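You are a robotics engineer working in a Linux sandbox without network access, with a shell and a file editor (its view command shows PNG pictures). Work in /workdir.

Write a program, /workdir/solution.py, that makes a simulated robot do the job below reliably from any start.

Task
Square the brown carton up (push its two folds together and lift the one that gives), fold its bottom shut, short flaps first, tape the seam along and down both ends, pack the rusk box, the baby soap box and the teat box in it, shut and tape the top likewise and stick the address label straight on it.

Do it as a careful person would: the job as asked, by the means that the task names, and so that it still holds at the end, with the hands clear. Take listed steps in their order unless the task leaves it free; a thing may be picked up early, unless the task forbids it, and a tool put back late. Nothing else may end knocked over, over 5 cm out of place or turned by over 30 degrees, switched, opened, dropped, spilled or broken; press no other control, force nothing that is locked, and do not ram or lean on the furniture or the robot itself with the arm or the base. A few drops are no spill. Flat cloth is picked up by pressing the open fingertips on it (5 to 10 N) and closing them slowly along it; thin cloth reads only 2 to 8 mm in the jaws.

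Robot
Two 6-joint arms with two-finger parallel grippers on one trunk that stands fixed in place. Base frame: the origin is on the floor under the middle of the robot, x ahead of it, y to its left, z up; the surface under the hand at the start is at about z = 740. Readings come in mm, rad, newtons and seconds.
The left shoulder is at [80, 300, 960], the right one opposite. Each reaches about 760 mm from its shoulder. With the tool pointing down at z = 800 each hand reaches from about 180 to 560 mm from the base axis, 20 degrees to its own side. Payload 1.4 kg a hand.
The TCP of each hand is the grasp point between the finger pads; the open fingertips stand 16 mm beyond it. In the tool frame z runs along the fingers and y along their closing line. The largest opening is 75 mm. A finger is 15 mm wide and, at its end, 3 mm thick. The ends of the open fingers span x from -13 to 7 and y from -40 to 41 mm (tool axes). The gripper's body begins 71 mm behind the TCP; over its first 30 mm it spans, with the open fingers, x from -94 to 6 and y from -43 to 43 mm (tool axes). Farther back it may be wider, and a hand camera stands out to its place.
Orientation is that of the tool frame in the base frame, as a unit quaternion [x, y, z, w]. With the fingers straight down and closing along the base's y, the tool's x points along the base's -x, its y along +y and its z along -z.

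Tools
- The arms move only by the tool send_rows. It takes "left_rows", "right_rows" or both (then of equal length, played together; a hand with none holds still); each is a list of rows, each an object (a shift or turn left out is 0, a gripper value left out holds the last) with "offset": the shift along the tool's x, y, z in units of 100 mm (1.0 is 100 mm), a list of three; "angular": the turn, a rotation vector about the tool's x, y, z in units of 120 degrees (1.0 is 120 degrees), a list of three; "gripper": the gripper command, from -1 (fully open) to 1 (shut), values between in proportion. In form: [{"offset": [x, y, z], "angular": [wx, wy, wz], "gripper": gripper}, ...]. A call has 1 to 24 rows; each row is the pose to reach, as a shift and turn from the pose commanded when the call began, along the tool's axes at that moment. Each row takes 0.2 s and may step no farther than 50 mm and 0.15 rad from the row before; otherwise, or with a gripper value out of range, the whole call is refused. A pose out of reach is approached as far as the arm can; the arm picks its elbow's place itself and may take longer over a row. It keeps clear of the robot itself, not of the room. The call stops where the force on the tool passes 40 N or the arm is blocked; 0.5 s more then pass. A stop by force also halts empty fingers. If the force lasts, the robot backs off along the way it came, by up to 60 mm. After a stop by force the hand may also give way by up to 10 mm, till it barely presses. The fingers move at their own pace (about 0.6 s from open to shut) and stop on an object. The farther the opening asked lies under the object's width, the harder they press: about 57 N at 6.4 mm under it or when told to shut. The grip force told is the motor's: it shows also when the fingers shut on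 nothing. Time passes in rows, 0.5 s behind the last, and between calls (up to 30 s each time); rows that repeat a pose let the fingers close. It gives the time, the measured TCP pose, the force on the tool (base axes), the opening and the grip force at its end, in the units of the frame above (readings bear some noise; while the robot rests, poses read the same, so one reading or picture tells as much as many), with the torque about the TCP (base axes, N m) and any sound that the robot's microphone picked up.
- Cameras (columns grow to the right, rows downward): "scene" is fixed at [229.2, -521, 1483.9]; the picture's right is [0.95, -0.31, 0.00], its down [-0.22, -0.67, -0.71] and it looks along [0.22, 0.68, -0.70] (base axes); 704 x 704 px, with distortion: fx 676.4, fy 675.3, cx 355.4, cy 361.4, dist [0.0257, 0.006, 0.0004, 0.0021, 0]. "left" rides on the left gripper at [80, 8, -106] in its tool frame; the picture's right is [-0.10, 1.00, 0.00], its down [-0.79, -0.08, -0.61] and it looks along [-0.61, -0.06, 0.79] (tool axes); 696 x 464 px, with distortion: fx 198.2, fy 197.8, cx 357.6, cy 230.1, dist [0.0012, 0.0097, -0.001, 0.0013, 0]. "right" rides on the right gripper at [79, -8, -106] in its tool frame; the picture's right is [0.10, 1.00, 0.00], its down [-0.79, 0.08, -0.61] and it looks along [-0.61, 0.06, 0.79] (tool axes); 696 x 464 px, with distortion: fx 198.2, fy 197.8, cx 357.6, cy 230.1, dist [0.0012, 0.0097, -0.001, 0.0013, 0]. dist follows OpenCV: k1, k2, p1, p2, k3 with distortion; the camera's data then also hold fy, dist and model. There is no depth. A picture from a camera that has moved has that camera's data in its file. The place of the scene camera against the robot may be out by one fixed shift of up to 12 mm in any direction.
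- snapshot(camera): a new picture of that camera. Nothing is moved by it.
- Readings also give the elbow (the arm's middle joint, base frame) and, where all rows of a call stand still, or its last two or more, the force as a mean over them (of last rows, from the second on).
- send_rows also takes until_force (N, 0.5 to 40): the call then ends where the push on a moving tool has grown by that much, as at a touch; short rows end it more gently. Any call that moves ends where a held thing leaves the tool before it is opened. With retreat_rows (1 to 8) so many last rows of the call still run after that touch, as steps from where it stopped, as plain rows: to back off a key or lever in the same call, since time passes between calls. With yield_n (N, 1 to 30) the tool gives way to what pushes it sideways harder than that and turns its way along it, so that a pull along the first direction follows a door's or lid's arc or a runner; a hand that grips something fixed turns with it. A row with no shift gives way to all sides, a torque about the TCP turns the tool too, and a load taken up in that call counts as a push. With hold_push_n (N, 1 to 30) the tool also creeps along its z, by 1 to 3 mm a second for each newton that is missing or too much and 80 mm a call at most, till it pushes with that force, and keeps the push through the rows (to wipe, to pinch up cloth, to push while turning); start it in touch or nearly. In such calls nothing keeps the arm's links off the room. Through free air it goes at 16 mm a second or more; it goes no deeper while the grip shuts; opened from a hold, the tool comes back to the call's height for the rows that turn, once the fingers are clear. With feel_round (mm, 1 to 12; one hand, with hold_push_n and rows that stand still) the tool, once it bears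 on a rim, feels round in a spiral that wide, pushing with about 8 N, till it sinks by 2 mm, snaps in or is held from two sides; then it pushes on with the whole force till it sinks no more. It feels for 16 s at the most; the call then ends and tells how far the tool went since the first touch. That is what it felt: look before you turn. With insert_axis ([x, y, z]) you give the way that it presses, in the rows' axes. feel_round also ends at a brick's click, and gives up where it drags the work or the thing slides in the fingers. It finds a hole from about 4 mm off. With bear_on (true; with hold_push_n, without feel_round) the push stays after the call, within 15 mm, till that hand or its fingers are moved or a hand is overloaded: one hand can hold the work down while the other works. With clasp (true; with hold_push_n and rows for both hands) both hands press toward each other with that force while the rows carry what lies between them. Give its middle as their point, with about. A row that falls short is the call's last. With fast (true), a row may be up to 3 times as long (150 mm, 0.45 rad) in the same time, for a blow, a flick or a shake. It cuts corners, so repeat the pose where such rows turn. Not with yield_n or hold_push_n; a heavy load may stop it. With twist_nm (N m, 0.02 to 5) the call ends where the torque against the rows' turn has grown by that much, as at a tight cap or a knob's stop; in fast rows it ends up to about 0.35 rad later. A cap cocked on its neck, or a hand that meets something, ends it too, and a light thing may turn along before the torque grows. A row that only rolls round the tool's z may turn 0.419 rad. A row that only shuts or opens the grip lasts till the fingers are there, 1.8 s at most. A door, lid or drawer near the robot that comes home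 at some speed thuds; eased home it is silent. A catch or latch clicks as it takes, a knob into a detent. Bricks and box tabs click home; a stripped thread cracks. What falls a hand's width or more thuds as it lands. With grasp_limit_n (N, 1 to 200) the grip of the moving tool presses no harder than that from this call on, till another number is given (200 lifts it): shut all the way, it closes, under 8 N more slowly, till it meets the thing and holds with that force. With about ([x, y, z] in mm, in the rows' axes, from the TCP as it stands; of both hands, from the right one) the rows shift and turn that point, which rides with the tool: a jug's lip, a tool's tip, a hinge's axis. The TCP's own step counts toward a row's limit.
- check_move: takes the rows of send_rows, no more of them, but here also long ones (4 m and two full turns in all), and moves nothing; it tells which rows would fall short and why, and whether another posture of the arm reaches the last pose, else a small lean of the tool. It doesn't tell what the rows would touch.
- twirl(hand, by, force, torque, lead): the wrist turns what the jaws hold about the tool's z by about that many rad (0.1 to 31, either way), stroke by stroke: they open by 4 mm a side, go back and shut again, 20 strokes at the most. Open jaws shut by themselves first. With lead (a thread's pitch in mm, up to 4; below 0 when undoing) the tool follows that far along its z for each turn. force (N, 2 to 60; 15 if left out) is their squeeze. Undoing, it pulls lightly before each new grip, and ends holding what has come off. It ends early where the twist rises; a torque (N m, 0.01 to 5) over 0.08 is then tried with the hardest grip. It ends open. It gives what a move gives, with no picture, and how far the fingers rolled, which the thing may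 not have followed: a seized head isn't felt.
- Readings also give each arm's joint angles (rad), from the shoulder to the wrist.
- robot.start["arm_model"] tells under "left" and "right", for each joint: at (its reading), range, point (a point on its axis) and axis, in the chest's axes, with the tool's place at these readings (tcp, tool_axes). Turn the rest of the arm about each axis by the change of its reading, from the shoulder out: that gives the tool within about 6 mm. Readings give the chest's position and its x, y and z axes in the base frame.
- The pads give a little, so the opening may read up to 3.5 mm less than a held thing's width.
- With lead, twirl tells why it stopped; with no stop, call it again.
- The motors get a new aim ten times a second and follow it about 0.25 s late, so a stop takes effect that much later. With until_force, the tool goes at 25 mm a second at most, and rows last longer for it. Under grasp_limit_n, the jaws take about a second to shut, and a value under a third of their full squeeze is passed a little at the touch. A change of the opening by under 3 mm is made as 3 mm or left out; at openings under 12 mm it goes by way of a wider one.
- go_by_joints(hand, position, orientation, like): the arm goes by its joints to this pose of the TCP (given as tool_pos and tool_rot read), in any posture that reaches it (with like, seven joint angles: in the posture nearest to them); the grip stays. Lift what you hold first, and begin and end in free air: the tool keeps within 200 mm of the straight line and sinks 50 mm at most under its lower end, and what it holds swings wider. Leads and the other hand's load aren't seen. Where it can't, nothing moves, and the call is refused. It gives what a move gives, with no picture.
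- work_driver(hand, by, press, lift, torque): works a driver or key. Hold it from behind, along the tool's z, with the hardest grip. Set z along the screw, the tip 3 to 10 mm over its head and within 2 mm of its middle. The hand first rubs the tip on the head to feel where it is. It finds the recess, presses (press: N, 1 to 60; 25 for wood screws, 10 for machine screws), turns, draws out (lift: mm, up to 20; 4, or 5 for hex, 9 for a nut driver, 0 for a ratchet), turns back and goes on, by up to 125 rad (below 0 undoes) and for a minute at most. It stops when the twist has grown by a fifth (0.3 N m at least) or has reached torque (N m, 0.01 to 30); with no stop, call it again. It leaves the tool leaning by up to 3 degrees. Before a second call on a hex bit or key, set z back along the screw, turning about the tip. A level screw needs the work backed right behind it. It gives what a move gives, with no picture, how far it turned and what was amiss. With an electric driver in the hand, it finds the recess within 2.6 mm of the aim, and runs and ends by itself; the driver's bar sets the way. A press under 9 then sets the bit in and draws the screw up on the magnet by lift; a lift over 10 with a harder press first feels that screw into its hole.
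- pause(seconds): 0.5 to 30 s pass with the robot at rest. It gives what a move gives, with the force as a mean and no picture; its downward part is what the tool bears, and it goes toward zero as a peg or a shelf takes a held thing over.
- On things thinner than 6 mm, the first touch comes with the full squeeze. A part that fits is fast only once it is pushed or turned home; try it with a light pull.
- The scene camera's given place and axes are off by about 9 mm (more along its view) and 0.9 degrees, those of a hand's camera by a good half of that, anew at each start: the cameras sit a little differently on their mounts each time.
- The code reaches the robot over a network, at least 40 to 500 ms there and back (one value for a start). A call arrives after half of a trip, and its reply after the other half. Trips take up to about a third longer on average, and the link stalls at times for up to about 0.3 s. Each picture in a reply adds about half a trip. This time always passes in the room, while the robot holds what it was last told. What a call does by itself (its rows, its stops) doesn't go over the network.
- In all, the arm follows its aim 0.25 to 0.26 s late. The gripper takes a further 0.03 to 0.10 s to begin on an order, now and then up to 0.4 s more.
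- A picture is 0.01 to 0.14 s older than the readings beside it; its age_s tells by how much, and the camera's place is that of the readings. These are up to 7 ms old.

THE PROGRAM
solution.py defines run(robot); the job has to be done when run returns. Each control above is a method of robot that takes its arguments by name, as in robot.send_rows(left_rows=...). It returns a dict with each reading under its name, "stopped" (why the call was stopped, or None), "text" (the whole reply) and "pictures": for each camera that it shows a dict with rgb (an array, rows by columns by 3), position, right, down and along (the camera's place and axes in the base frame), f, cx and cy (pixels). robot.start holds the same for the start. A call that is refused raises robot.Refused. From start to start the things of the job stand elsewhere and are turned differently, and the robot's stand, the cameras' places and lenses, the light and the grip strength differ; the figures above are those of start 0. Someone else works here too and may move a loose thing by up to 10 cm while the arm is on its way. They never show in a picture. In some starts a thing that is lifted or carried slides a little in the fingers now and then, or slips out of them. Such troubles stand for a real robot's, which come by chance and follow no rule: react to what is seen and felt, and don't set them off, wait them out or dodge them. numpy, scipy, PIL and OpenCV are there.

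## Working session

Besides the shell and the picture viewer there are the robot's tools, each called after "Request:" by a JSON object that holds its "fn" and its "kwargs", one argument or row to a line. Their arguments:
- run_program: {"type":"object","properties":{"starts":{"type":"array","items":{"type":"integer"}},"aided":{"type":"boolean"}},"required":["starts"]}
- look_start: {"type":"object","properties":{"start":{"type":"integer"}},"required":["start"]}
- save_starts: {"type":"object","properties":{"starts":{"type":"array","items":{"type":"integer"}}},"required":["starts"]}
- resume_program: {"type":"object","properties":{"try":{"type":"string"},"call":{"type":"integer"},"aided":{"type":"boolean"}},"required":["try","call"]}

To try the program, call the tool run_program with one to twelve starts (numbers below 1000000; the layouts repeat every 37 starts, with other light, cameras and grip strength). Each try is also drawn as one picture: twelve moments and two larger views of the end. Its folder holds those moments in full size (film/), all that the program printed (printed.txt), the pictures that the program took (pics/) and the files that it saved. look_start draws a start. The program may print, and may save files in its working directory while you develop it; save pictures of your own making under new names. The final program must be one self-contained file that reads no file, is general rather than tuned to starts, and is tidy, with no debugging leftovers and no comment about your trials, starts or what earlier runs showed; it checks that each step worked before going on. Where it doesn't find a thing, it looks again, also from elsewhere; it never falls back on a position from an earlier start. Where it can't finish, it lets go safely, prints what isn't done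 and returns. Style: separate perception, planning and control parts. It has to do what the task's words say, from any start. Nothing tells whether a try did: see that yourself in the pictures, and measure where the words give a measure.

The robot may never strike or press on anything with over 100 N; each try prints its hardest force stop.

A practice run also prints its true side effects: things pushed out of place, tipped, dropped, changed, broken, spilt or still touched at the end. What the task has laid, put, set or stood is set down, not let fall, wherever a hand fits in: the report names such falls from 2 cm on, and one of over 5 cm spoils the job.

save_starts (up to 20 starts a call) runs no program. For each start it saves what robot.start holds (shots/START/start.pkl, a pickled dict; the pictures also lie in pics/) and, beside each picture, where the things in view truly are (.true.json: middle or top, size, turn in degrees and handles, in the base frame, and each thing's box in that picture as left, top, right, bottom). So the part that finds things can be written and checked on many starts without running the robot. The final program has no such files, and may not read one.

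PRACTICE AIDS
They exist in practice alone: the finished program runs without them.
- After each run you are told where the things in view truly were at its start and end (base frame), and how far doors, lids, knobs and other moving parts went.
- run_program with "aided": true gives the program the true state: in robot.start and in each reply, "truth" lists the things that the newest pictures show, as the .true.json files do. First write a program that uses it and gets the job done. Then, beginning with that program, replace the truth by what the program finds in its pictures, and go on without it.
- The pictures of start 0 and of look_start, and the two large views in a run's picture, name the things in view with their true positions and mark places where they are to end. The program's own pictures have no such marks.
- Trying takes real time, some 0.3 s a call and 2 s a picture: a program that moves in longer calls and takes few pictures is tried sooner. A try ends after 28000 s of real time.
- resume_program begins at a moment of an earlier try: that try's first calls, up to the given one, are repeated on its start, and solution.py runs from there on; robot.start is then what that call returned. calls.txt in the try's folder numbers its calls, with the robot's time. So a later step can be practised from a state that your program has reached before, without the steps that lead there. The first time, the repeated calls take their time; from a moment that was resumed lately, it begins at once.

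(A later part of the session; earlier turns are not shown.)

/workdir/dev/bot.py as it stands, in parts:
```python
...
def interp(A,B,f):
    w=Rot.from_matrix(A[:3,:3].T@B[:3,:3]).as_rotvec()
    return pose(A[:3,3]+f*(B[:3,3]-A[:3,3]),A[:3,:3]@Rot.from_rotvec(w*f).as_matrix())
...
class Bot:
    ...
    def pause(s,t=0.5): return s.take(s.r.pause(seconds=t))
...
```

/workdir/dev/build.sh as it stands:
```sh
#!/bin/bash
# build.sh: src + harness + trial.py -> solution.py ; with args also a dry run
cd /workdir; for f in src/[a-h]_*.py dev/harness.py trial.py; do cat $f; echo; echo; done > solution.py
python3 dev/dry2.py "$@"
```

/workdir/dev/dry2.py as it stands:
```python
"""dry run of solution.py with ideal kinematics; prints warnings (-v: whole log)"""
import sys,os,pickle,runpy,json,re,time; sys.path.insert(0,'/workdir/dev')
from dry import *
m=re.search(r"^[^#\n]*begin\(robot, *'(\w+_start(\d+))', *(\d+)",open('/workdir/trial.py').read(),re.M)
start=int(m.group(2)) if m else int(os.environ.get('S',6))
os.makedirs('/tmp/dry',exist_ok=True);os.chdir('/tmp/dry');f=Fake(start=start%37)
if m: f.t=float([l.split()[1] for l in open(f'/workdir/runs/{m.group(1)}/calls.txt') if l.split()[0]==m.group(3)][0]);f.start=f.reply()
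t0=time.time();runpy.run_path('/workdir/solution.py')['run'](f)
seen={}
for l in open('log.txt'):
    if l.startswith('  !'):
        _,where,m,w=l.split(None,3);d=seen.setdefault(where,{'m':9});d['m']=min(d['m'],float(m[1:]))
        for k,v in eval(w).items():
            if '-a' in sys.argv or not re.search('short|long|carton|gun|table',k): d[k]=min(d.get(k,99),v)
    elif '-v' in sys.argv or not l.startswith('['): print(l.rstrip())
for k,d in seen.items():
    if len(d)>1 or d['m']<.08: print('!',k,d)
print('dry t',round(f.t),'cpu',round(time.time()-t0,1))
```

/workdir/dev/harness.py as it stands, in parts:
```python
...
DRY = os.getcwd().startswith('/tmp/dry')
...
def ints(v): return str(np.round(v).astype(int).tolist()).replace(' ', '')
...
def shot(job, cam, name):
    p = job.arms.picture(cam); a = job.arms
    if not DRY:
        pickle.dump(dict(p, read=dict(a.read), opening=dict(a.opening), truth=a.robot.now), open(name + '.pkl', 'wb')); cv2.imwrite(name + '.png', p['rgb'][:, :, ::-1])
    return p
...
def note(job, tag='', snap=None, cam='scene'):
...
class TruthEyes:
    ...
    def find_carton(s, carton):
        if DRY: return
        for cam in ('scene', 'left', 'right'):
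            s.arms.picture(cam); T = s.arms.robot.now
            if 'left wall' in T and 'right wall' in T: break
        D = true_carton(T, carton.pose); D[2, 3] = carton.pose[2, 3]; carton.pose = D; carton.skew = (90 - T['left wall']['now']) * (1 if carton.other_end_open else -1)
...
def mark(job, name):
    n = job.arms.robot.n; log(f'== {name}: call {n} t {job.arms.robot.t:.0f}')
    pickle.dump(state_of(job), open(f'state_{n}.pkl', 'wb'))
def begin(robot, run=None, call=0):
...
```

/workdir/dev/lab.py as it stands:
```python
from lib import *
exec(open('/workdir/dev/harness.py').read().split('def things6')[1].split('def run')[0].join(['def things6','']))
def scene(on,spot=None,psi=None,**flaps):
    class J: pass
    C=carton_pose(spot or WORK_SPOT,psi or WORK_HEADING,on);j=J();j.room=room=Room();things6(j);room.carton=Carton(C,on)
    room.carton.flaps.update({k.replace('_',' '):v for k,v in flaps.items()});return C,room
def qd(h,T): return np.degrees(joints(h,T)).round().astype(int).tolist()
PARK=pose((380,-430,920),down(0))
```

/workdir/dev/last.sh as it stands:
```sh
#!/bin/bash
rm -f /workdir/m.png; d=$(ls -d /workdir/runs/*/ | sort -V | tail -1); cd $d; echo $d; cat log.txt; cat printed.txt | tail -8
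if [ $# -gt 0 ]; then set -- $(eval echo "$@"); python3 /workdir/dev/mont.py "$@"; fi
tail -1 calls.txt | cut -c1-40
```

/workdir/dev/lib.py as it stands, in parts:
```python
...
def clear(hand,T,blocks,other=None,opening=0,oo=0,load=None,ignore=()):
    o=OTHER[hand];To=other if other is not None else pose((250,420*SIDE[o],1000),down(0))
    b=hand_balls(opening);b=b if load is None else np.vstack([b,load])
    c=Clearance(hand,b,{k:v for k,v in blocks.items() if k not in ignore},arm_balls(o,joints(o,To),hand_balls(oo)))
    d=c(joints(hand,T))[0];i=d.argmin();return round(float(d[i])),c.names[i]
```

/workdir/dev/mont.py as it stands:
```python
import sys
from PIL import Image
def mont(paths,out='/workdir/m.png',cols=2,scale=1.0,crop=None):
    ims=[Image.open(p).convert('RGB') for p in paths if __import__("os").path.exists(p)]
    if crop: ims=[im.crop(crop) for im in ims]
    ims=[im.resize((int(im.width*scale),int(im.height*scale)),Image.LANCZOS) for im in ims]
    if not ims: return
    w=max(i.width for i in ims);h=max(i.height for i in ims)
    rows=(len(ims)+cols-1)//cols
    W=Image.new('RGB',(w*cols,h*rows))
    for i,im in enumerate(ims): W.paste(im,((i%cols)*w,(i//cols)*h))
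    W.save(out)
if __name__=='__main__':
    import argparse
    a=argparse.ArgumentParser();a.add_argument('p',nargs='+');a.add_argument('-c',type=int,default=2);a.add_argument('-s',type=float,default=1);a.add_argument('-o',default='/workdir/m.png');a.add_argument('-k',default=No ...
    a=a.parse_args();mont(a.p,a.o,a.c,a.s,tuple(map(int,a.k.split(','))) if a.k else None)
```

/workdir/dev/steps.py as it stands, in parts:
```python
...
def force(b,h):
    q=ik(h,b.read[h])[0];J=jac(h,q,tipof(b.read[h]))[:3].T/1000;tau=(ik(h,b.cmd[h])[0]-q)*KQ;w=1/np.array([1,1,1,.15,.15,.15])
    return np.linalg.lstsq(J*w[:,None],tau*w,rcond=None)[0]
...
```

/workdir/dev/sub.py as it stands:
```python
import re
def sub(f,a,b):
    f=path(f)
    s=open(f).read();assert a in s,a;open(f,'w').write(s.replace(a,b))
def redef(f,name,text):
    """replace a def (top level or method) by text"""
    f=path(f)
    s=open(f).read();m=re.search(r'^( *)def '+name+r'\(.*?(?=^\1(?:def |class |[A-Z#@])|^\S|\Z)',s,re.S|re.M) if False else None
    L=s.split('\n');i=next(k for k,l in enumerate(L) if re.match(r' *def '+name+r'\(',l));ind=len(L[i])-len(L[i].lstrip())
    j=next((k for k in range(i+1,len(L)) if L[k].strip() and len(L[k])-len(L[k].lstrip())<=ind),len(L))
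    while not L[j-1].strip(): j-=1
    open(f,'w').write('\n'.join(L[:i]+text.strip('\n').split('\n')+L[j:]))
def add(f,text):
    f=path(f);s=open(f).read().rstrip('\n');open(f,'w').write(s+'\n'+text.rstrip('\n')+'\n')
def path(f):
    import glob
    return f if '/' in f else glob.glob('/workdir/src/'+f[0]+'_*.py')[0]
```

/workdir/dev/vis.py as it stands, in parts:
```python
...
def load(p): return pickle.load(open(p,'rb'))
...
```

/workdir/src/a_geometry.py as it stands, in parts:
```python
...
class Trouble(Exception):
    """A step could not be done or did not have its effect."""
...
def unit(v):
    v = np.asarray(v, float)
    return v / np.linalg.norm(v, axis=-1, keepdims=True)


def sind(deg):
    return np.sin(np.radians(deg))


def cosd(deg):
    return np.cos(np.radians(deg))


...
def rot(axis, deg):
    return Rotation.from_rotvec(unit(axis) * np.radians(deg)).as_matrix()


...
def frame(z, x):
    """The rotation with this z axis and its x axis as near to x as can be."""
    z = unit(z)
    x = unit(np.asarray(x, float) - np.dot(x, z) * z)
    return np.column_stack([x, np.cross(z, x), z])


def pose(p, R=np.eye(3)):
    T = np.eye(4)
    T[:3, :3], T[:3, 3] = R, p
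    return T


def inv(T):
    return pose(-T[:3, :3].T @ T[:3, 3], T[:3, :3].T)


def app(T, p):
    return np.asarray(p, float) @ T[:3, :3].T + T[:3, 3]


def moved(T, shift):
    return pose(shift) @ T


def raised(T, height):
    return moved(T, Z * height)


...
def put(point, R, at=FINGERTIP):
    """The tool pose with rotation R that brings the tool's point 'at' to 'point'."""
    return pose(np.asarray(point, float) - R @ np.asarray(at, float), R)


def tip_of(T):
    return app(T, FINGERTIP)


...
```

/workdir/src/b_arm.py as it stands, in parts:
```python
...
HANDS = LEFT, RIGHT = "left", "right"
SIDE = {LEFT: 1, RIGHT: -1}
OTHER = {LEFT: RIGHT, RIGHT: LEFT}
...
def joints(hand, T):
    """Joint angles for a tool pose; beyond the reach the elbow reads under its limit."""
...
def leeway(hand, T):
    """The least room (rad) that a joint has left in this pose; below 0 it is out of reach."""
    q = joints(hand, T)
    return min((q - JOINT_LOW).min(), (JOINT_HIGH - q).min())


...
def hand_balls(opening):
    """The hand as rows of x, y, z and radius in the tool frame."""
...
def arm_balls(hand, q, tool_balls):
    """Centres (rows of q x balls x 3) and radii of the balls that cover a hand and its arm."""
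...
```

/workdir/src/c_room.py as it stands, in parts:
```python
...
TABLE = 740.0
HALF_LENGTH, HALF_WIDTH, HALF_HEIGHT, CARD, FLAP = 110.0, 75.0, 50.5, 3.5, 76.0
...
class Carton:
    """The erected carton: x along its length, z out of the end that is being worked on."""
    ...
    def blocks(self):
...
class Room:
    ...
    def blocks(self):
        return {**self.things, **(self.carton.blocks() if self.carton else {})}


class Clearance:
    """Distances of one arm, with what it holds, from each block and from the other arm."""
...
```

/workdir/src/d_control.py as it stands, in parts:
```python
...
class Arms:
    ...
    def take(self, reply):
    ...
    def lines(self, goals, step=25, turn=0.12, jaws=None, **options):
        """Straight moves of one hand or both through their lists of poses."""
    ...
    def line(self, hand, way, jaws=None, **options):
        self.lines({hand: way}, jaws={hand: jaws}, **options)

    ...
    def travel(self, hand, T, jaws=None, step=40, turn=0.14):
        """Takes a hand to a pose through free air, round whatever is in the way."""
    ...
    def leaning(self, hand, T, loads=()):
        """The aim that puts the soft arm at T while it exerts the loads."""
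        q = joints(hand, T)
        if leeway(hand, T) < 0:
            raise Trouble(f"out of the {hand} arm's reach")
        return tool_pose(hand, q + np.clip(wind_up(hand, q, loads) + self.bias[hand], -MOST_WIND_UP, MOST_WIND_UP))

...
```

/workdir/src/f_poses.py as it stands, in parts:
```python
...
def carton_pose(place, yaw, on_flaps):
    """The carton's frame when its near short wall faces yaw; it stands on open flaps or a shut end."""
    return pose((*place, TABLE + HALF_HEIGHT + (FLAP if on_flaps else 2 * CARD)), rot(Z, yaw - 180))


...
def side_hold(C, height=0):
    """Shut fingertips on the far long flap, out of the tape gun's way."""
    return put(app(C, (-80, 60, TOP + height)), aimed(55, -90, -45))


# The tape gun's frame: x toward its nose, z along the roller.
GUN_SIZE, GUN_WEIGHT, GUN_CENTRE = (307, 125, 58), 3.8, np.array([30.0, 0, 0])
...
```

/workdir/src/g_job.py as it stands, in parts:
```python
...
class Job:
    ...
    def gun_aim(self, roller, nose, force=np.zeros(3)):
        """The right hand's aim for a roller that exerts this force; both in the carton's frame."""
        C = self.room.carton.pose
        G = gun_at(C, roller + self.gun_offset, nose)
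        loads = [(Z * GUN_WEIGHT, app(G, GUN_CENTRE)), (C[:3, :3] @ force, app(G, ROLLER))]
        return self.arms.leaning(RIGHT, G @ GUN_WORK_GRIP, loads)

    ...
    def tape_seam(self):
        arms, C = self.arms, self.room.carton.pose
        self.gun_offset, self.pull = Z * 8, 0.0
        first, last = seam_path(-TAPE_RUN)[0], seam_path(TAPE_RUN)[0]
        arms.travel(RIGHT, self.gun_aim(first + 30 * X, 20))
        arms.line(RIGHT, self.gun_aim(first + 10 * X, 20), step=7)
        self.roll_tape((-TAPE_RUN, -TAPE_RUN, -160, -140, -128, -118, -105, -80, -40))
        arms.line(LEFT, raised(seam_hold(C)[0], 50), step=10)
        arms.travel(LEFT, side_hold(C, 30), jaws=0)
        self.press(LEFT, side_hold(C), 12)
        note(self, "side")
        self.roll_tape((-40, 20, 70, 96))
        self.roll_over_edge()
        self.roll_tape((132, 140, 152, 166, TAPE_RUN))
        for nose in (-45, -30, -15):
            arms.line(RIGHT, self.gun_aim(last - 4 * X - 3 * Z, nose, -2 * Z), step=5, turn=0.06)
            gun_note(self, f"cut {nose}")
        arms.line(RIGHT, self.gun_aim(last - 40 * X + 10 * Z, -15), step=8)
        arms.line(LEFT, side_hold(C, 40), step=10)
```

View /workdir/m.png

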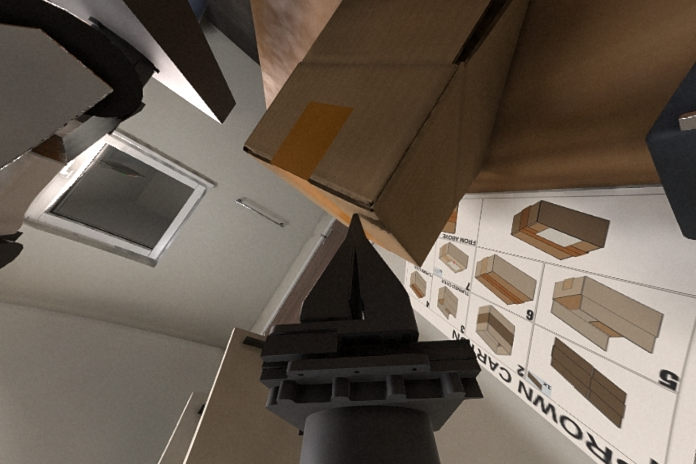

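```bash
cd /workdir; python3 - <<'E'
import sys; sys.path.insert(0,'/workdir/dev')
from sub import *
s=open(path('g')).read()
i=s.index("        for nose in (-45, -30, -15):"); j=s.index("        arms.line(LEFT, side_hold(C, 40), step=10)")
s=s[:i]+'''        arms.heard.clear()
        arms.line(RIGHT, [self.gun_aim(last + shift, -55) for shift in ((-30, 0, 5), (-70, 0, 115))], step=12)
        if not DRY and not any("snap" in sound for sound in arms.heard):
            raise Trouble("the tape did not part")
'''+s[j:]
open(path('g'),'w').write(s)
sub('f','# The tape gun\'s frame','''AXLE, CLASP_OPENING = -30.0, 20.0


def clasp_pose(C, hand, along, slant):
    """Both fingertips on the long wall on this hand's side, the fingers slanted from the shut end."""
    n = SIDE[hand] * Y
    edge = np.interp(slant, (-8, 8), (-8, 7))
    R = frame(-n * cosd(slant) - Z * sind(slant), Z)
    return C @ put(n * (HALF_WIDTH + CARD) + (along, 0, AXLE + edge), R, (edge, 0, 16))


def flipped(place, height, yaw, deg):
    """The upside-down carton with its axle at this place, rolled over toward the robot by deg."""
    return pose((*place, height), rot(Z, yaw - 180) @ rot(Y, -deg)) @ pose(-Z * AXLE)


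# The tape gun\'s frame''')
E
cat dev/lib.py
cat > /tmp/a.py <<'E'
import sys; sys.path.insert(0,'/workdir/dev')
from lab import *
C,room=scene(True,(449,-46),143,near_short=90,far_short=90,near_long=90,far_long=90)
def rep(C,along,sl,sr,tag):
    room.carton.pose=C; B=room.blocks(); out=[]
    T={LEFT:clasp_pose(C,LEFT,along,sl),RIGHT:clasp_pose(C,RIGHT,along,sr)}
    for h in HANDS:
        balls=hand_balls(20); balls=balls[balls[:,2]<0]
        c=Clearance(h,balls,B,arm_balls(OTHER[h],joints(OTHER[h],T[OTHER[h]]),hand_balls(20))); v=c(joints(h,T[h]))[0]
        out.append(f"{h[0]} m{leeway(h,T[h]):.2f} {qd(h,T[h])} "+str({n:round(float(x)) for n,x in zip(c.names,v) if x<25 and (n!='carton' or x<8)}))
    print(tag,sl,sr,*out)
for al in (-60,-90):
  for s in (35,50,65): rep(C,al,s,s,f'start{al}')
for x in (340,380):
  print(x)
  rep(flipped((x,0),836,180,0),-90,50,50,'drag')
  for s in (25,40): rep(flipped((x,0),836,180,0),0,s,s,'mid')
  for d,s in ((0,30),(30,25),(60,20),(90,12),(120,5),(150,0),(180,-5),(180,-20),(180,-35)): rep(flipped((x,0),930,180,d),0,s,s,f'roll{d}')
  for psi in (180,165,155): rep(flipped((x,-20),826,psi,180),0,-35,-30,f'end{psi}')
E
python3 /tmp/a.py
```

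```text
import glob
for _f in sorted(glob.glob('/workdir/src/[a-h]_*.py')): exec(compile(open(_f).read(),_f,'exec'))
np.set_printoptions(precision=1,suppress=True,linewidth=200)
def clear(hand,T,blocks,other=None,opening=0,oo=0,load=None,ignore=()):
    o=OTHER[hand];To=other if other is not None else pose((250,420*SIDE[o],1000),down(0))
    b=hand_balls(opening);b=b if load is None else np.vstack([b,load])
    c=Clearance(hand,b,{k:v for k,v in blocks.items() if k not in ignore},arm_balls(o,joints(o,To),hand_balls(oo)))
    d=c(joints(hand,T))[0];i=d.argmin();return round(float(d[i])),c.names[i]
start-60 35 35 l m-0.45 [12, 89, 9, 114, 42, 51] {'feeder': 18, 'label': 17} r m-0.78 [24, 23, 165, -60, 67, 163] {}
start-60 50 50 l m-0.01 [14, 71, 39, 88, 54, 61] {} r m-0.73 [27, 6, 156, -19, 74, 160] {}
start-60 65 65 l m0.19 [18, 59, 52, 77, 66, 69] {} r m-0.72 [30, 4, 142, 11, 81, 159] {}
start-90 35 35 l m-0.12 [10, 75, 43, 95, 43, 49] {'feeder': -4, 'label': 0} r m-0.87 [32, 23, 169, -65, 73, 168] {}
start-90 50 50 l m0.14 [13, 61, 58, 80, 54, 60] {} r m-0.83 [34, 3, 159, -21, 78, 166] {}
start-90 65 65 l m0.31 [17, 51, 68, 70, 67, 68] {} r m-0.83 [37, 2, 144, 10, 83, 165] {}
340
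drag 50 50 l m0.07 [19, 2, 155, 8, 53, 114] {} r m0.07 [19, 2, 155, 8, 53, 114] {}
mid 25 25 l m0.20 [7, 34, 137, -6, 26, 106] {'rusk': 8, 'soap': 16} r m0.20 [7, 34, 137, -6, 26, 106] {}
mid 40 40 l m0.22 [10, 24, 135, 9, 41, 105] {} r m0.22 [10, 24, 135, 9, 41, 105] {}
roll0 30 30 l m0.22 [8, 12, 132, 23, 31, 105] {} r m0.22 [8, 12, 132, 23, 31, 105] {}
roll30 25 25 l m0.25 [8, 10, 148, -19, 29, 103] {} r m0.25 [8, 10, 148, -19, 29, 103] {}
roll60 20 20 l m0.35 [7, 20, 154, -62, 26, 98] {} r m0.35 [7, 20, 154, -62, 26, 98] {}
roll90 12 12 l m-0.10 [7, 34, 149, -94, 19, 90] {} r m-0.10 [7, 34, 149, -94, 19, 90] {}
roll120 5 5 l m-0.27 [7, 36, 144, -103, 11, 73] {} r m-0.27 [7, 36, 144, -103, 11, 73] {}
roll150 0 0 l m0.09 [7, 25, 146, -80, 7, 30] {} r m0.09 [7, 25, 146, -80, 7, 30] {}
roll180 -5 -5 l m0.14 [9, 8, 146, -34, 10, -29] {} r m0.14 [9, 8, 146, -34, 10, -29] {}
roll180 -20 -20 l m0.38 [13, 2, 132, 15, 23, -57] {} r m0.38 [13, 2, 132, 15, 23, -57] {}
roll180 -35 -35 l m0.65 [18, 2, 122, 32, 39, -60] {} r m0.65 [18, 2, 122, 32, 39, -60] {}
end180 -35 -30 l m0.67 [22, 16, 134, 2, 41, -55] {} r m0.53 [12, 16, 136, 8, 32, -66] {}
end165 -35 -30 l m0.58 [20, 28, 113, 33, 35, -82] {} r m0.35 [17, 6, 155, -24, 43, -38] {}
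end155 -35 -30 l m0.33 [20, 38, 96, 53, 35, -99] {'label': 9} r m0.19 [24, 2, 164, -38, 55, -24] {}
380
drag 50 50 l m0.13 [16, 10, 145, 12, 52, 110] {} r m0.13 [16, 10, 145, 12, 52, 110] {}
mid 25 25 l m0.24 [6, 38, 127, 2, 26, 104] {'rusk': 20, 'soap': 16} r m0.24 [6, 38, 127, 2, 26, 104] {}
mid 40 40 l m0.25 [9, 30, 125, 15, 41, 103] {} r m0.25 [9, 30, 125, 15, 41, 103] {}
roll0 30 30 l m0.25 [7, 19, 122, 27, 31, 103] {} r m0.25 [7, 19, 122, 27, 31, 103] {}
roll30 25 25 l m0.28 [7, 16, 138, -15, 29, 102] {} r m0.28 [7, 16, 138, -15, 29, 102] {}
roll60 20 20 l m0.36 [6, 25, 144, -56, 26, 97] {} r m0.36 [6, 25, 144, -56, 26, 97] {}
roll90 12 12 l m0.02 [6, 37, 140, -87, 18, 90] {} r m0.02 [6, 37, 140, -87, 18, 90] {}
roll120 5 5 l m-0.17 [6, 40, 134, -98, 11, 74] {} r m-0.17 [6, 40, 134, -98, 11, 74] {}
roll150 0 0 l m0.08 [7, 29, 136, -75, 7, 30] {} r m0.08 [7, 29, 136, -75, 7, 30] {}
roll180 -5 -5 l m0.13 [8, 15, 136, -28, 9, -33] {} r m0.13 [8, 15, 136, -28, 9, -33] {}
roll180 -20 -20 l m0.36 [11, 11, 121, 20, 23, -60] {} r m0.36 [11, 11, 121, 20, 23, -60] {}
roll180 -35 -35 l m0.63 [16, 10, 112, 36, 38, -63] {} r m0.63 [16, 10, 112, 36, 38, -63] {}
end180 -35 -30 l m0.65 [19, 22, 124, 9, 39, -58] {} r m0.52 [11, 23, 125, 14, 32, -69] {}
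end165 -35 -30 l m0.57 [18, 35, 100, 40, 35, -85] {'label': 7} r m0.51 [15, 13, 146, -19, 41, -41] {}
end155 -35 -30 l m0.28 [18, 46, 81, 62, 36, -102] {'feeder': -1, 'label': -3} r m0.34 [20, 8, 155, -34, 52, -27] {}
```

```bash
cd /workdir; cat > /tmp/b.py <<'E'
exec(open('/tmp/a.py').read().split('for al in')[0])
for x,z in ((380,930),(380,970),(410,950),(430,930),(410,980)):
  out=[]
  for d in (60,75,90,105,120,135,150,165):
    out.append((d,[f"{leeway(LEFT,clasp_pose(flipped((x,0),z,180,d),LEFT,0,s)):.2f}" for s in (20,10,3,0,-3)]))
  print(x,z); [print('  ',d,*v) for d,v in out]
E
python3 /tmp/b.py
```

```text
380 930
   60 0.36 0.23 0.12 -0.04 -0.40
   75 0.25 0.24 0.12 0.07 -0.15
   90 -0.06 0.04 0.11 0.07 0.02
   105 -0.34 -0.16 0.03 0.07 0.03
   120 -0.59 -0.35 -0.06 0.07 0.04
   135 -0.82 -0.55 -0.14 0.08 0.05
   150 -1.02 -0.73 -0.23 0.08 0.07
   165 -1.20 -0.91 -0.31 0.08 0.09
380 970
   60 0.36 0.23 0.12 -0.04 -0.40
   75 0.42 0.24 0.12 0.07 -0.02
   90 0.13 0.20 0.12 0.07 0.02
   105 -0.16 -0.00 0.12 0.07 0.03
   120 -0.44 -0.20 0.09 0.07 0.04
   135 -0.68 -0.40 0.01 0.08 0.05
   150 -0.90 -0.59 -0.07 0.08 0.07
   165 -1.10 -0.78 -0.15 0.08 0.09
410 950
   60 0.37 0.22 0.11 -0.04 -0.45
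   75 0.41 0.23 0.11 0.06 -0.04
   90 0.11 0.20 0.11 0.06 0.02
   105 -0.17 -0.01 0.11 0.06 0.02
   120 -0.43 -0.21 0.08 0.07 0.03
   135 -0.66 -0.40 -0.01 0.07 0.04
   150 -0.88 -0.60 -0.10 0.07 0.06
   165 -1.07 -0.78 -0.19 0.07 0.08
430 930
   60 0.38 0.22 0.11 -0.04 -0.48
   75 0.38 0.22 0.11 0.06 -0.05
   90 0.09 0.19 0.11 0.06 0.01
   105 -0.18 -0.02 0.11 0.06 0.01
   120 -0.43 -0.22 0.06 0.06 0.03
   135 -0.66 -0.41 -0.03 0.06 0.04
   150 -0.86 -0.60 -0.13 0.06 0.06
   165 -1.05 -0.79 -0.22 0.07 0.07
410 980
   60 0.37 0.22 0.11 -0.04 -0.45
   75 0.41 0.23 0.11 0.06 -0.03
   90 0.24 0.23 0.11 0.06 0.02
   105 -0.05 0.10 0.11 0.06 0.02
   120 -0.32 -0.10 0.11 0.07 0.03
   135 -0.57 -0.30 0.10 0.07 0.04
   150 -0.79 -0.50 0.01 0.07 0.06
   165 -0.99 -0.69 -0.08 0.07 0.08
```

```bash
cd /workdir; python3 - <<'E'
import sys; sys.path.insert(0,'/workdir/dev')
from sub import *
redef('f','clasp_pose','''
def clasp_pose(C, hand, along, slant, twist=0):
    """The fingertips on the long wall on this hand's side, the fingers slanted from the shut end."""
    n, up = SIDE[hand] * C[:3, 1], C[:3, 2]
    z = unit(-n * cosd(slant) - up * sind(slant) + 0.06 * (X - Z))
    edge = np.interp(slant, (-8, 8), (-8, 7))
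    point = app(C, (along, SIDE[hand] * (HALF_WIDTH + CARD), AXLE + edge))
    return put(point, rot(z, twist) @ frame(z, up), (edge, 0, 16))
''')
add('g','''
    def clasp(self, way, force, opening):
        """Takes the carton between the fingertips of both hands along a way of (carton pose, {hand: pose}); lets go at its end."""
        arms, slack = self.arms, 0.0

        def aims(C, hands, out, push):
            normals = {hand: SIDE[hand] * C[:3, 1] for hand in HANDS}
            return {hand: arms.leaning(hand, moved(hands[hand], n * out), [(-n * push, tip_of(hands[hand]))]) for hand, n in normals.items()}

        for hand, T in aims(*way[0], 25, 0).items():
            arms.travel(hand, T, jaws=opening)
        arms.lines(aims(*way[0], 4, 0), step=8)
        for C, hands in way[:1] + way:
            arms.lines(aims(C, hands, slack, force), step=10, turn=0.1)
            beyond = np.mean([SIDE[hand] * C[:3, 1] @ (tip_of(arms.read[hand]) - tip_of(hands[hand])) for hand in HANDS])
            slack += 0.7 * (beyond - slack) * (not DRY)
            note(self, f"clasp {beyond:.0f}")
            if slack < -14:
                raise Trouble("the carton is not between the hands")
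        arms.lines(aims(*way[-1], slack + 3, 0), step=4)
        arms.lines(aims(*way[-1], 30, 0), step=10)
        self.room.carton.pose = way[-1][0]

    def turn_upright(self):
        carton = self.room.carton
        start, goal = carton.pose, carton_pose(TURN_SPOT, 180, True)
        self.clasp([(C, {LEFT: clasp_pose(C, LEFT, -85, 55), RIGHT: clasp_pose(C, RIGHT, -85, 50, 75)})
                    for C in (between(start, goal, f) for f in (0, 0.5, 1))], 4, 0)
        note(self, "dragged"); mark(self, "dragged")
        self.eyes.find_carton(carton)
        way = [(carton.pose, 35), (raised(carton.pose, 25), 33)]
        way += [(flipped((400, 0), 960, 180, deg), slant) for deg, slant in ((0, 30), (30, 25), (60, 18), (90, 8), (120, 0), (150, -3), (180, -20))]
        way += [(flipped(PACK_SPOT, TABLE + HALF_HEIGHT + 2 * CARD - AXLE + height, PACK_HEADING, 180), -30) for height in (40, 12, -4)]
        self.clasp([(C, {hand: clasp_pose(C, hand, 0, slant) for hand in HANDS}) for C, slant in way], 9, CLASP_OPENING)
        self.room.carton = Carton(carton_pose(PACK_SPOT, PACK_HEADING, False), False)
''')
sub('f','AXLE, CLASP_OPENING = -30.0, 20.0','AXLE, CLASP_OPENING, TURN_SPOT = -30.0, 20.0, (370.0, -10.0)\nPACK_SPOT, PACK_HEADING = (365.0, -25.0), 165.0')
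E
cat > trial.py <<'E'
def trial(robot):
    job = begin(robot, '059_start6', 192); arms = job.arms
    job.eyes.find_carton(job.room.carton)
    job.turn_upright(); mark(job, 'upright'); note(job, 'up', 'up')
E
dev/build.sh
```

```text
Traceback (most recent call last):
  File "/workdir/solution.py", line 948, in run
  File "/workdir/solution.py", line 955, in trial
  File "/workdir/solution.py", line 825, in turn_upright
  File "/workdir/solution.py", line 812, in clasp
  File "/workdir/solution.py", line 806, in aims
  File "/workdir/solution.py", line 434, in leaning
<run_path>.Trouble: out of the right arm's reach

dry t 393 cpu 0.2
```

```bash
cd /workdir; sed -i 's/-85, 50, 75)/-85, 50, -75)/' src/g_job.py; dev/build.sh
```

```text
Traceback (most recent call last):
  File "/workdir/solution.py", line 948, in run
  File "/workdir/solution.py", line 955, in trial
  File "/workdir/solution.py", line 825, in turn_upright
  File "/workdir/solution.py", line 812, in clasp
  File "/workdir/solution.py", line 806, in aims
  File "/workdir/solution.py", line 434, in leaning
<run_path>.Trouble: out of the left arm's reach

dry t 397 cpu 0.2
```

```bash
cd /workdir; cat > /tmp/b.py <<'E'
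exec(open('/tmp/a.py').read().split('for al in')[0])
import pickle
print(pickle.load(open('/workdir/runs/059_start6/state_192.pkl','rb'))['carton'])
G=carton_pose(TURN_SPOT,180,True)
for f in (0,.5,1):
  D=between(C,G,f)
  for s in (50,60):
    for tw in (-40,0,40,75):
      T=moved(clasp_pose(D,LEFT,-85,s,tw),D[:3,1]*25); print(f,s,tw,'L %.2f'%leeway(LEFT,T),qd(LEFT,T),end=' ')
      T=moved(clasp_pose(D,RIGHT,-85,s,-tw),-D[:3,1]*25); print('R %.2f'%leeway(RIGHT,T),qd(RIGHT,T))
E
python3 /tmp/b.py
```

```text
{'pose': array([[  0.8,   0.6,   0. , 449. ],
       [ -0.6,   0.8,   0. , -45.5],
       [  0. ,  -0. ,   1. , 866.5],
       [  0. ,   0. ,   0. ,   1. ]]), 'skew': -0.7000000000000028, 'flaps': {'near short': 90, 'far short': 90, 'near long': 90, 'far long': 90}, 'other_end_open': True}
0 50 -40 L 0.26 [10, 50, 75, 71, 57, 103] R -0.45 [44, -4, 163, -18, 87, -144]
0 50 0 L 0.19 [11, 59, 59, 77, 57, 63] R -0.88 [34, -2, 164, -20, 80, 168]
0 50 40 L 0.04 [13, 68, 40, 86, 56, 26] R -0.07 [26, 0, 159, -16, 76, 122]
0 50 75 L -0.06 [16, 72, 28, 91, 55, -5] R 0.40 [24, 0, 152, -9, 74, 85]
0 60 -40 L 0.14 [13, 44, 81, 64, 65, 110] R -0.43 [45, -5, 153, 1, 89, -142]
0 60 0 L 0.31 [13, 52, 66, 70, 65, 70] R -0.90 [36, -5, 155, 0, 84, 170]
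0 60 40 L 0.19 [15, 60, 50, 77, 64, 32] R -0.09 [28, -2, 150, 3, 80, 123]
0 60 75 L 0.12 [18, 63, 42, 81, 64, 1] R 0.55 [27, 1, 143, 7, 79, 86]
0.5 50 -40 L -0.16 [11, 22, 123, 37, 53, 127] R -0.93 [29, -11, 165, -7, 67, -171]
0.5 50 0 L 0.57 [9, 29, 114, 40, 53, 85] R -0.37 [19, -4, 162, -6, 62, 139]
0.5 50 40 L 0.77 [11, 34, 104, 44, 53, 47] R 0.37 [15, 1, 154, -1, 60, 95]
0.5 50 75 L 0.73 [14, 34, 99, 46, 53, 16] R 0.49 [16, 2, 147, 3, 61, 62]
0.5 60 -40 L -0.28 [15, 18, 123, 38, 62, 134] R -0.88 [34, -12, 158, 9, 75, -168]
0.5 60 0 L 0.46 [13, 25, 114, 41, 62, 91] R -0.43 [24, -7, 155, 9, 71, 142]
0.5 60 40 L 0.76 [15, 30, 105, 44, 62, 53] R 0.35 [19, -1, 148, 12, 69, 98]
0.5 60 75 L 0.72 [18, 32, 99, 47, 63, 22] R 0.60 [20, 2, 140, 15, 70, 64]
1 50 -40 L -0.76 [21, -4, 157, 8, 56, 162] R -0.64 [15, -5, 157, 13, 55, 155]
1 50 0 L 0.06 [15, 4, 150, 10, 55, 115] R 0.17 [9, 4, 150, 14, 53, 108]
1 50 40 L 0.58 [14, 9, 142, 14, 54, 74] R 0.58 [10, 9, 142, 18, 53, 69]
1 50 75 L 0.68 [17, 10, 136, 17, 55, 42] R 0.68 [13, 10, 136, 20, 54, 38]
1 60 -40 L -0.86 [27, -7, 152, 18, 67, 167] R -0.76 [21, -8, 153, 21, 65, 161]
1 60 0 L -0.03 [20, 0, 147, 19, 65, 120] R 0.06 [15, -1, 147, 22, 64, 114]
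1 60 40 L 0.64 [19, 6, 138, 22, 64, 78] R 0.63 [14, 6, 139, 24, 64, 74]
1 60 75 L 0.76 [21, 9, 132, 25, 65, 46] R 0.74 [17, 8, 133, 27, 64, 42]
```

```bash
cd /workdir; sed -i 's/LEFT, -85, 55)/LEFT, -85, 57, 25)/' src/g_job.py; dev/build.sh
```

```text
== dragged: call 201 t 402
== upright: call 219 t 436
dry t 436 cpu 0.8
```

Request:
{"fn": "resume_program", "kwargs": {
  "try": "059_start6",
  "call": 192,
  "aided": true
}}

```text
start 6: the program ran to its end; ended at 427 s after 22 calls; force stops 0; side effects: none; picture: runs/063_start6/film.png
truly, at the start (base frame, mm): brown carton middle [386.0, -45.0, 742.0], turned -90.0 degrees; rusk box middle [286.0, 178.0, 760.0], turned -86.0 degrees; brown carton inside top [341.0, -45.0, 818.0], turned -90.0 degrees; baby soap box middle [391.0, 177.0, 756.0], turned -88.0 degrees; teat box middle [388.0, 361.0, 760.0], turned -171.0 degrees; address label middle [520.0, 190.0, 815.0], turned -90.0 degrees; brown carton left bottom flap middle [301.0, -10.0, 748.0], turned to 0.0 degrees (shut 90.0, open 0.0); brown carton front bottom flap middle [297.0, -45.0, 742.0], turned to 0.0 degrees (shut 90.0, open 0.0); brown carton left wall middle [386.0, -10.0, 748.0], turned to 2.0 degrees (shut 90.0, open 0.0); brown carton back bottom flap middle [297.0, -195.0, 751.0], turned to 0.0 degrees (shut 90.0, open 0.0); brown carton back wall middle [386.0, -195.0, 751.0], turned to 178.0 degrees (shut 90.0, open 0.0); brown carton left top flap middle [471.0, -10.0, 748.0], turned to 0.0 degrees (shut 90.0, open 0.0); brown carton right bottom flap middle [301.0, -230.0, 744.0], turned to -0.0 degrees (shut 90.0, open 0.0); brown carton front top flap middle [475.0, -45.0, 742.0], turned to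 0.0 degrees (shut 90.0, open 0.0); brown carton right wall middle [386.0, -230.0, 744.0], turned to 2.0 degrees (shut 90.0, open 0.0); label feeder middle [546.0, 190.0, 777.0], turned -90.0 degrees
truly, at the end (base frame, mm): brown carton middle [374.0, -85.0, 866.0], turned 0.0 degrees; rusk box middle [286.0, 178.0, 760.0], turned -86.0 degrees; brown carton inside top [374.0, -8.0, 911.0], turned 0.0 degrees; teat box middle [388.0, 361.0, 760.0], turned -171.0 degrees; address label middle [520.0, 190.0, 815.0], turned -90.0 degrees; brown carton front bottom flap middle [374.0, -47.0, 917.0], turned to 90.1 degrees (shut 90.0, open 0.0); brown carton back bottom flap middle [373.0, 31.0, 917.0], turned to 90.0 degrees (shut 90.0, open 0.0); brown carton right bottom flap middle [447.0, -8.0, 913.0], turned to 89.8 degrees (shut 90.0, open 0.0); brown carton back wall middle [373.0, 69.0, 866.0], turned to 89.8 degrees (shut 90.0, open 0.0); brown carton left bottom flap middle [300.0, -8.0, 913.0], turned to 89.8 degrees (shut 90.0, open 0.0); brown carton left wall middle [262.0, -8.0, 866.0], turned to 90.2 degrees (shut 90.0, open 0.0); brown carton back top flap middle [373.0, 69.0, 778.0], turned to 0.0 degrees (shut 90.0, open 0.0); brown carton front top flap middle [374.0, -84.0, 778.0], turned to 0.8 degrees (shut 90.0, open 0.0); brown carton left top flap middle [262.0, -8.0, 782.0], turned to 1.0 degrees (shut 90.0, open 0.0); label feeder middle [546.0, 190.0, 777.0], turned -90.0 degrees; carton leaflet middle [736.0, -66.0, 873.0], turned -88.0 degrees
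truly, parts that move: brown carton left bottom flap turns from 90 (shut) to 0 (open) degrees: 0 at the start, 0 to 89.9 on the way, 89.8 at the end; brown carton front bottom flap turns from 90 (shut) to 0 (open) degrees: 0 at the start, 0 to 90.2 on the way, 90.1 at the end; brown carton left wall turns from 90 (shut) to 0 (open) degrees: 2 at the start, 2 to 90.2 on the way, 90.2 at the end; brown carton back bottom flap turns from 90 (shut) to 0 (open) degrees: 0 at the start, 0 to 90 on the way, 90 at the end; brown carton back wall turns from 90 (shut) to 0 (open) degrees: 178 at the start, 89.8 to 178 on the way, 89.8 at the end; brown carton left top flap turns from 90 (shut) to 0 (open) degrees: 0 at the start, 0 to 1 on the way, 1 at the end; brown carton right bottom flap turns from 90 (shut) to 0 (open) degrees: -0 at the start, -0 to 89.9 on the way, 89.8 at the end; brown carton front top flap turns from 90 (shut) to 0 (open) degrees: 0 at the start, 0 to 1.8 on the way, 0.8 at the end
```

```bash
cd /workdir; dev/last.sh | cut -c1-200; d=$(ls -d runs/*/ | sort -V | tail -1); cp $d/film.png m.png
```

```text
/workdir/runs/063_start6/
[396] clasp -2 Le[6,5,-6]F[-2,-2,1] Re[-7,-4,-6]F[2,3,-1] bb=90 fb=90 lb=90 lw=90 rb=90 d[0,1,0] -1.0deg t90
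[397] clasp -3 Le[7,6,-7]F[-2,-3,1] Re[-8,-4,-8]F[2,2,0] bb=90 fb=90 lb=90 lw=90 rb=90 d[0,2,0] 0.0deg t90
[400] clasp -2 Le[3,8,-7]F[-1,-4,1] Re[-3,-6,-6]F[1,3,1] bb=90 fb=90 lb=90 lw=90 rb=90 d[-40,-12,0] 17.0deg t90
[402] clasp -3 Le[-1,6,-6]F[0,-2,2] Re[-1,-6,-6]F[-1,3,2] bb=90 fb=90 lb=90 lw=90 rb=90 d[-81,-28,0] 34.0deg t90
[405] dragged bb=90 fb=90 lb=90 lw=90 rb=90 d[0,-6,0] -4.0deg t90
== dragged: call 203 t 405
[414] clasp -2 Le[2,6,-9]F[0,-7,1] Re[1,-4,-7]F[0,5,1] bb=90 fb=90 lb=90 lw=90 rb=90 d[0,0,0] 1.0deg t90
[416] clasp -2 Le[2,7,-10]F[0,-7,1] Re[2,-6,-8]F[1,7,1] bb=90 fb=90 lb=90 lw=90 rb=90 d[0,0,0] 1.0deg t90
[417] clasp -1 Le[5,7,-14]F[-1,-5,3] Re[2,-6,-13]F[0,5,3] bb=90 fb=90 lb=90 lw=90 rb=90 d[0,0,0] 1.0deg t90
[420] clasp -8 bb=90 fb=90 lb=90 lw=90 rb=90 d[3,8,0] 4.0deg t90
[422] clasp -11 bb=90 fb=90 lb=90 lw=90 rb=90 d[3,8,0] 4.0deg t90
[425] clasp -14 bb=90 fb=90 lb=90 lw=90 rb=90 d[3,8,0] 4.0deg t90
[427] clasp -16 bb=90 fb=90 lb=90 lw=90 rb=90 d[3,8,0] 4.0deg t90
Traceback (most recent call last):
  File "solution.py", line 948, in run
  File "solution.py", line 955, in trial
  File "solution.py", line 832, in turn_upright
  File "solution.py", line 817, in clasp
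<run_path>.Trouble: the carton is not between the hands

214 426.9 s send_rows
```

View /workdir/m.png

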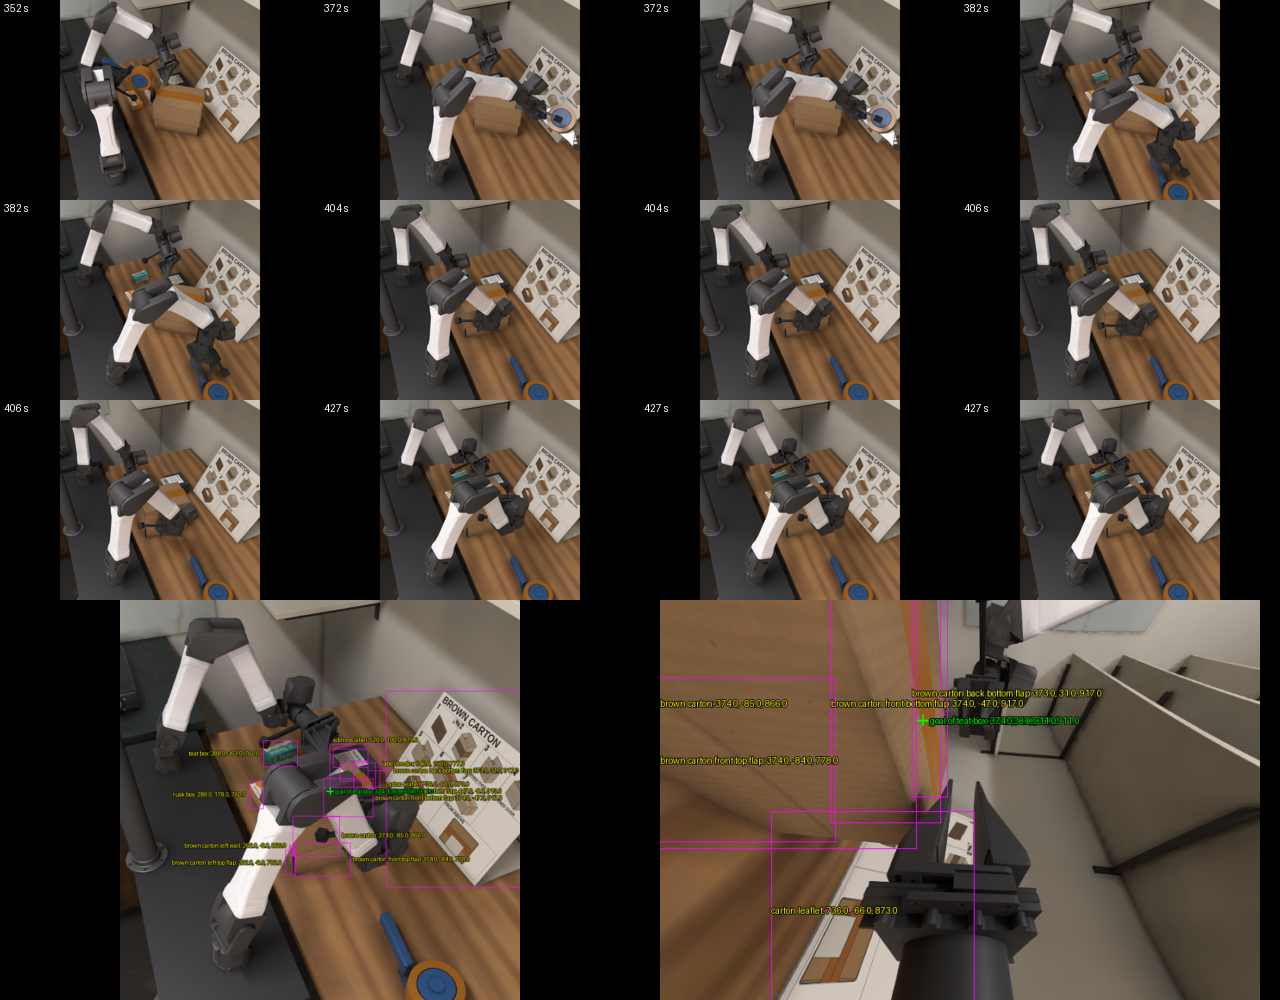

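```bash
cd /workdir; cat runs/063_start6/who.txt | sed -n 11,20p; cat > trial.py <<'E'
def trial(robot):
    job = begin(robot, '063_start6', 209); arms = job.arms; C = job.room.carton.pose
    def go(h, F, slant=35, **k):
        D = raised(C, h); g = {}
        for hand in HANDS:
            n = SIDE[hand] * D[:3, 1]; T = moved(clasp_pose(D, hand, 0, slant), -2 * n)
            g[hand] = arms.leaning(hand, T, [(-n * F, tip_of(T))])
        arms.lines(g, **{'step': 10, **k}); note(job, f'h{h} F{F} ' + ' '.join(ints(app(inv(C), tip_of(arms.read[x]))) + ints(arms.force[x]) for x in HANDS))
    go(0, 9); shot(job, 'left', 'l'); shot(job, 'right', 'r')
    go(0, 16); go(15, 16); go(25, 16, step=25)
    arms.take(arms.robot.pause(seconds=2)); note(job, 'paused')
    go(0, 16); go(0, 16, 15); go(20, 16, 15, step=25)
    arms.take(arms.robot.pause(seconds=2)); note(job, 'paused')
E
dev/build.sh
```

```text
203 405 send_rows clasp:819 turn_upright:825 
204 405 snapshot turn_upright:828 trial:955 
205 408 send_rows clasp:809 turn_upright:832 
206 412 send_rows clasp:809 turn_upright:832 
207 413 send_rows clasp:810 turn_upright:832 
208 414 send_rows clasp:812 turn_upright:832 
209 416 send_rows clasp:812 turn_upright:832 
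210 417 send_rows clasp:812 turn_upright:832 
211 420 send_rows clasp:812 turn_upright:832 
212 422 send_rows clasp:812 turn_upright:832 
Traceback (most recent call last):
  File "/workdir/solution.py", line 948, in run
  File "/workdir/solution.py", line 963, in trial
  File "/workdir/solution.py", line 958, in go
  File "/workdir/solution.py", line 434, in leaning
<run_path>.Trouble: out of the right arm's reach

! trial:960 {'m': 0.07}
dry t 424 cpu 0.1
```

Request:
{"fn": "resume_program", "kwargs": {
  "try": "063_start6",
  "call": 209,
  "aided": true
}}

```text
start 6: the program ran to its end; ended at 426 s after 8 calls; force stops 0; side effects: carton is still touched; carton back is still touched; picture: runs/064_start6/film.png
truly, at the start (base frame, mm): brown carton middle [386.0, -45.0, 742.0], turned -90.0 degrees; rusk box middle [286.0, 178.0, 760.0], turned -86.0 degrees; brown carton inside top [341.0, -45.0, 818.0], turned -90.0 degrees; baby soap box middle [391.0, 177.0, 756.0], turned -88.0 degrees; teat box middle [388.0, 361.0, 760.0], turned -171.0 degrees; address label middle [520.0, 190.0, 815.0], turned -90.0 degrees; brown carton left bottom flap middle [301.0, -10.0, 748.0], turned to 0.0 degrees (shut 90.0, open 0.0); brown carton front bottom flap middle [297.0, -45.0, 742.0], turned to 0.0 degrees (shut 90.0, open 0.0); brown carton left wall middle [386.0, -10.0, 748.0], turned to 2.0 degrees (shut 90.0, open 0.0); brown carton back bottom flap middle [297.0, -195.0, 751.0], turned to 0.0 degrees (shut 90.0, open 0.0); brown carton back wall middle [386.0, -195.0, 751.0], turned to 178.0 degrees (shut 90.0, open 0.0); brown carton left top flap middle [471.0, -10.0, 748.0], turned to 0.0 degrees (shut 90.0, open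 0.0); brown carton right bottom flap middle [301.0, -230.0, 744.0], turned to -0.0 degrees (shut 90.0, open 0.0); brown carton front top flap middle [475.0, -45.0, 742.0], turned to 0.0 degrees (shut 90.0, open 0.0); brown carton right wall middle [386.0, -230.0, 744.0], turned to 2.0 degrees (shut 90.0, open 0.0); label feeder middle [546.0, 190.0, 777.0], turned -90.0 degrees
truly, at the end (base frame, mm): brown carton middle [368.0, -93.0, 866.0], turned -2.0 degrees; rusk box middle [286.0, 178.0, 760.0], turned -86.0 degrees; baby soap box middle [391.0, 177.0, 756.0], turned -88.0 degrees; teat box middle [388.0, 361.0, 760.0], turned -171.0 degrees; address label middle [520.0, 190.0, 815.0], turned -90.0 degrees; brown carton back wall middle [374.0, 61.0, 866.0], turned to 89.8 degrees (shut 90.0, open 0.0); brown carton back top flap middle [374.0, 61.0, 778.0], turned to 0.0 degrees (shut 90.0, open 0.0); brown carton front top flap middle [368.0, -92.0, 778.0], turned to 0.8 degrees (shut 90.0, open 0.0); brown carton back bottom flap middle [372.0, 23.0, 917.0], turned to 90.0 degrees (shut 90.0, open 0.0); brown carton front bottom flap middle [370.0, -55.0, 917.0], turned to 90.1 degrees (shut 90.0, open 0.0); brown carton right bottom flap middle [445.0, -19.0, 913.0], turned to 89.8 degrees (shut 90.0, open 0.0); brown carton right wall middle [483.0, -20.0, 866.0], turned to 90.2 degrees (shut 90.0, open 0.0); brown carton left wall middle [259.0, -12.0, 866.0], turned to 90.2 degrees (shut 90.0, open 0.0); brown carton left top flap middle [260.0, -12.0, 782.0], turned to 1.0 degrees (shut 90.0, open 0.0); brown carton right top flap middle [483.0, -21.0, 782.0], turned to -0.0 degrees (shut 90.0, open 0.0); label feeder middle [546.0, 190.0, 777.0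], turned -90.0 degrees
truly, parts that move: brown carton left bottom flap turns from 90 (shut) to 0 (open) degrees: 0 at the start, 0 to 89.9 on the way, 89.8 at the end; brown carton front bottom flap turns from 90 (shut) to 0 (open) degrees: 0 at the start, 0 to 90.2 on the way, 90.1 at the end; brown carton left wall turns from 90 (shut) to 0 (open) degrees: 2 at the start, 2 to 90.2 on the way, 90.2 at the end; brown carton back bottom flap turns from 90 (shut) to 0 (open) degrees: 0 at the start, 0 to 90 on the way, 90 at the end; brown carton back wall turns from 90 (shut) to 0 (open) degrees: 178 at the start, 89.8 to 178 on the way, 89.8 at the end; brown carton left top flap turns from 90 (shut) to 0 (open) degrees: 0 at the start, 0 to 1 on the way, 1 at the end; brown carton right bottom flap turns from 90 (shut) to 0 (open) degrees: -0 at the start, -0 to 89.9 on the way, 89.8 at the end; brown carton front top flap turns from 90 (shut) to 0 (open) degrees: 0 at the start, 0 to 1.8 on the way, 0.8 at the end
```

```bash
cd /workdir; dev/last.sh l.png r.png -c 2 -s 1 | sed 's/bb=90 fb=90 lb=90 lw=90 rb=90//'
```

```text
/workdir/runs/064_start6/
[417] h0 F9 [-1,81,-30][0,12,-1] [0,-81,-28][-2,-11,0] Le[2,8,-11]F[0,-9,1] Re[2,-6,-9]F[1,9,0]  d[0,0,0] 1.0deg t90
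[419] h0 F16 [-2,81,-30][2,16,-2] [0,-80,-27][-5,-16,2] Le[4,12,-18]F[0,-15,1] Re[4,-10,-15]F[1,14,1]  d[1,0,0] 2.0deg t90
[420] h15 F16 [-3,81,-16][0,16,-3] [1,-79,-14][-1,-16,-4] Le[3,12,-19]F[-1,-13,2] Re[4,-10,-16]F[0,11,2]  d[1,1,0] 2.0deg t90
[422] h25 F16 [-3,80,-6][1,18,-4] [0,-80,-3][2,-16,-3] Le[3,12,-18]F[-1,-13,2] Re[3,-10,-16]F[0,12,2]  d[1,0,0] 2.0deg t90
[424] paused Le[3,12,-18]F[-1,-13,2] Re[3,-10,-16]F[0,12,2]  d[1,0,0] 2.0deg t90
[426] h0 F16 [-2,81,-28][0,16,2] [0,-79,-28][-1,-16,3] Le[4,12,-16]F[0,-18,0] Re[3,-10,-16]F[0,13,1]  d[1,0,0] 2.0deg t90
Traceback (most recent call last):
  File "solution.py", line 948, in run
  File "solution.py", line 963, in trial
  File "solution.py", line 958, in go
  File "solution.py", line 434, in leaning
<run_path>.Trouble: out of the right arm's reach

217 425.9 s send_rows
```

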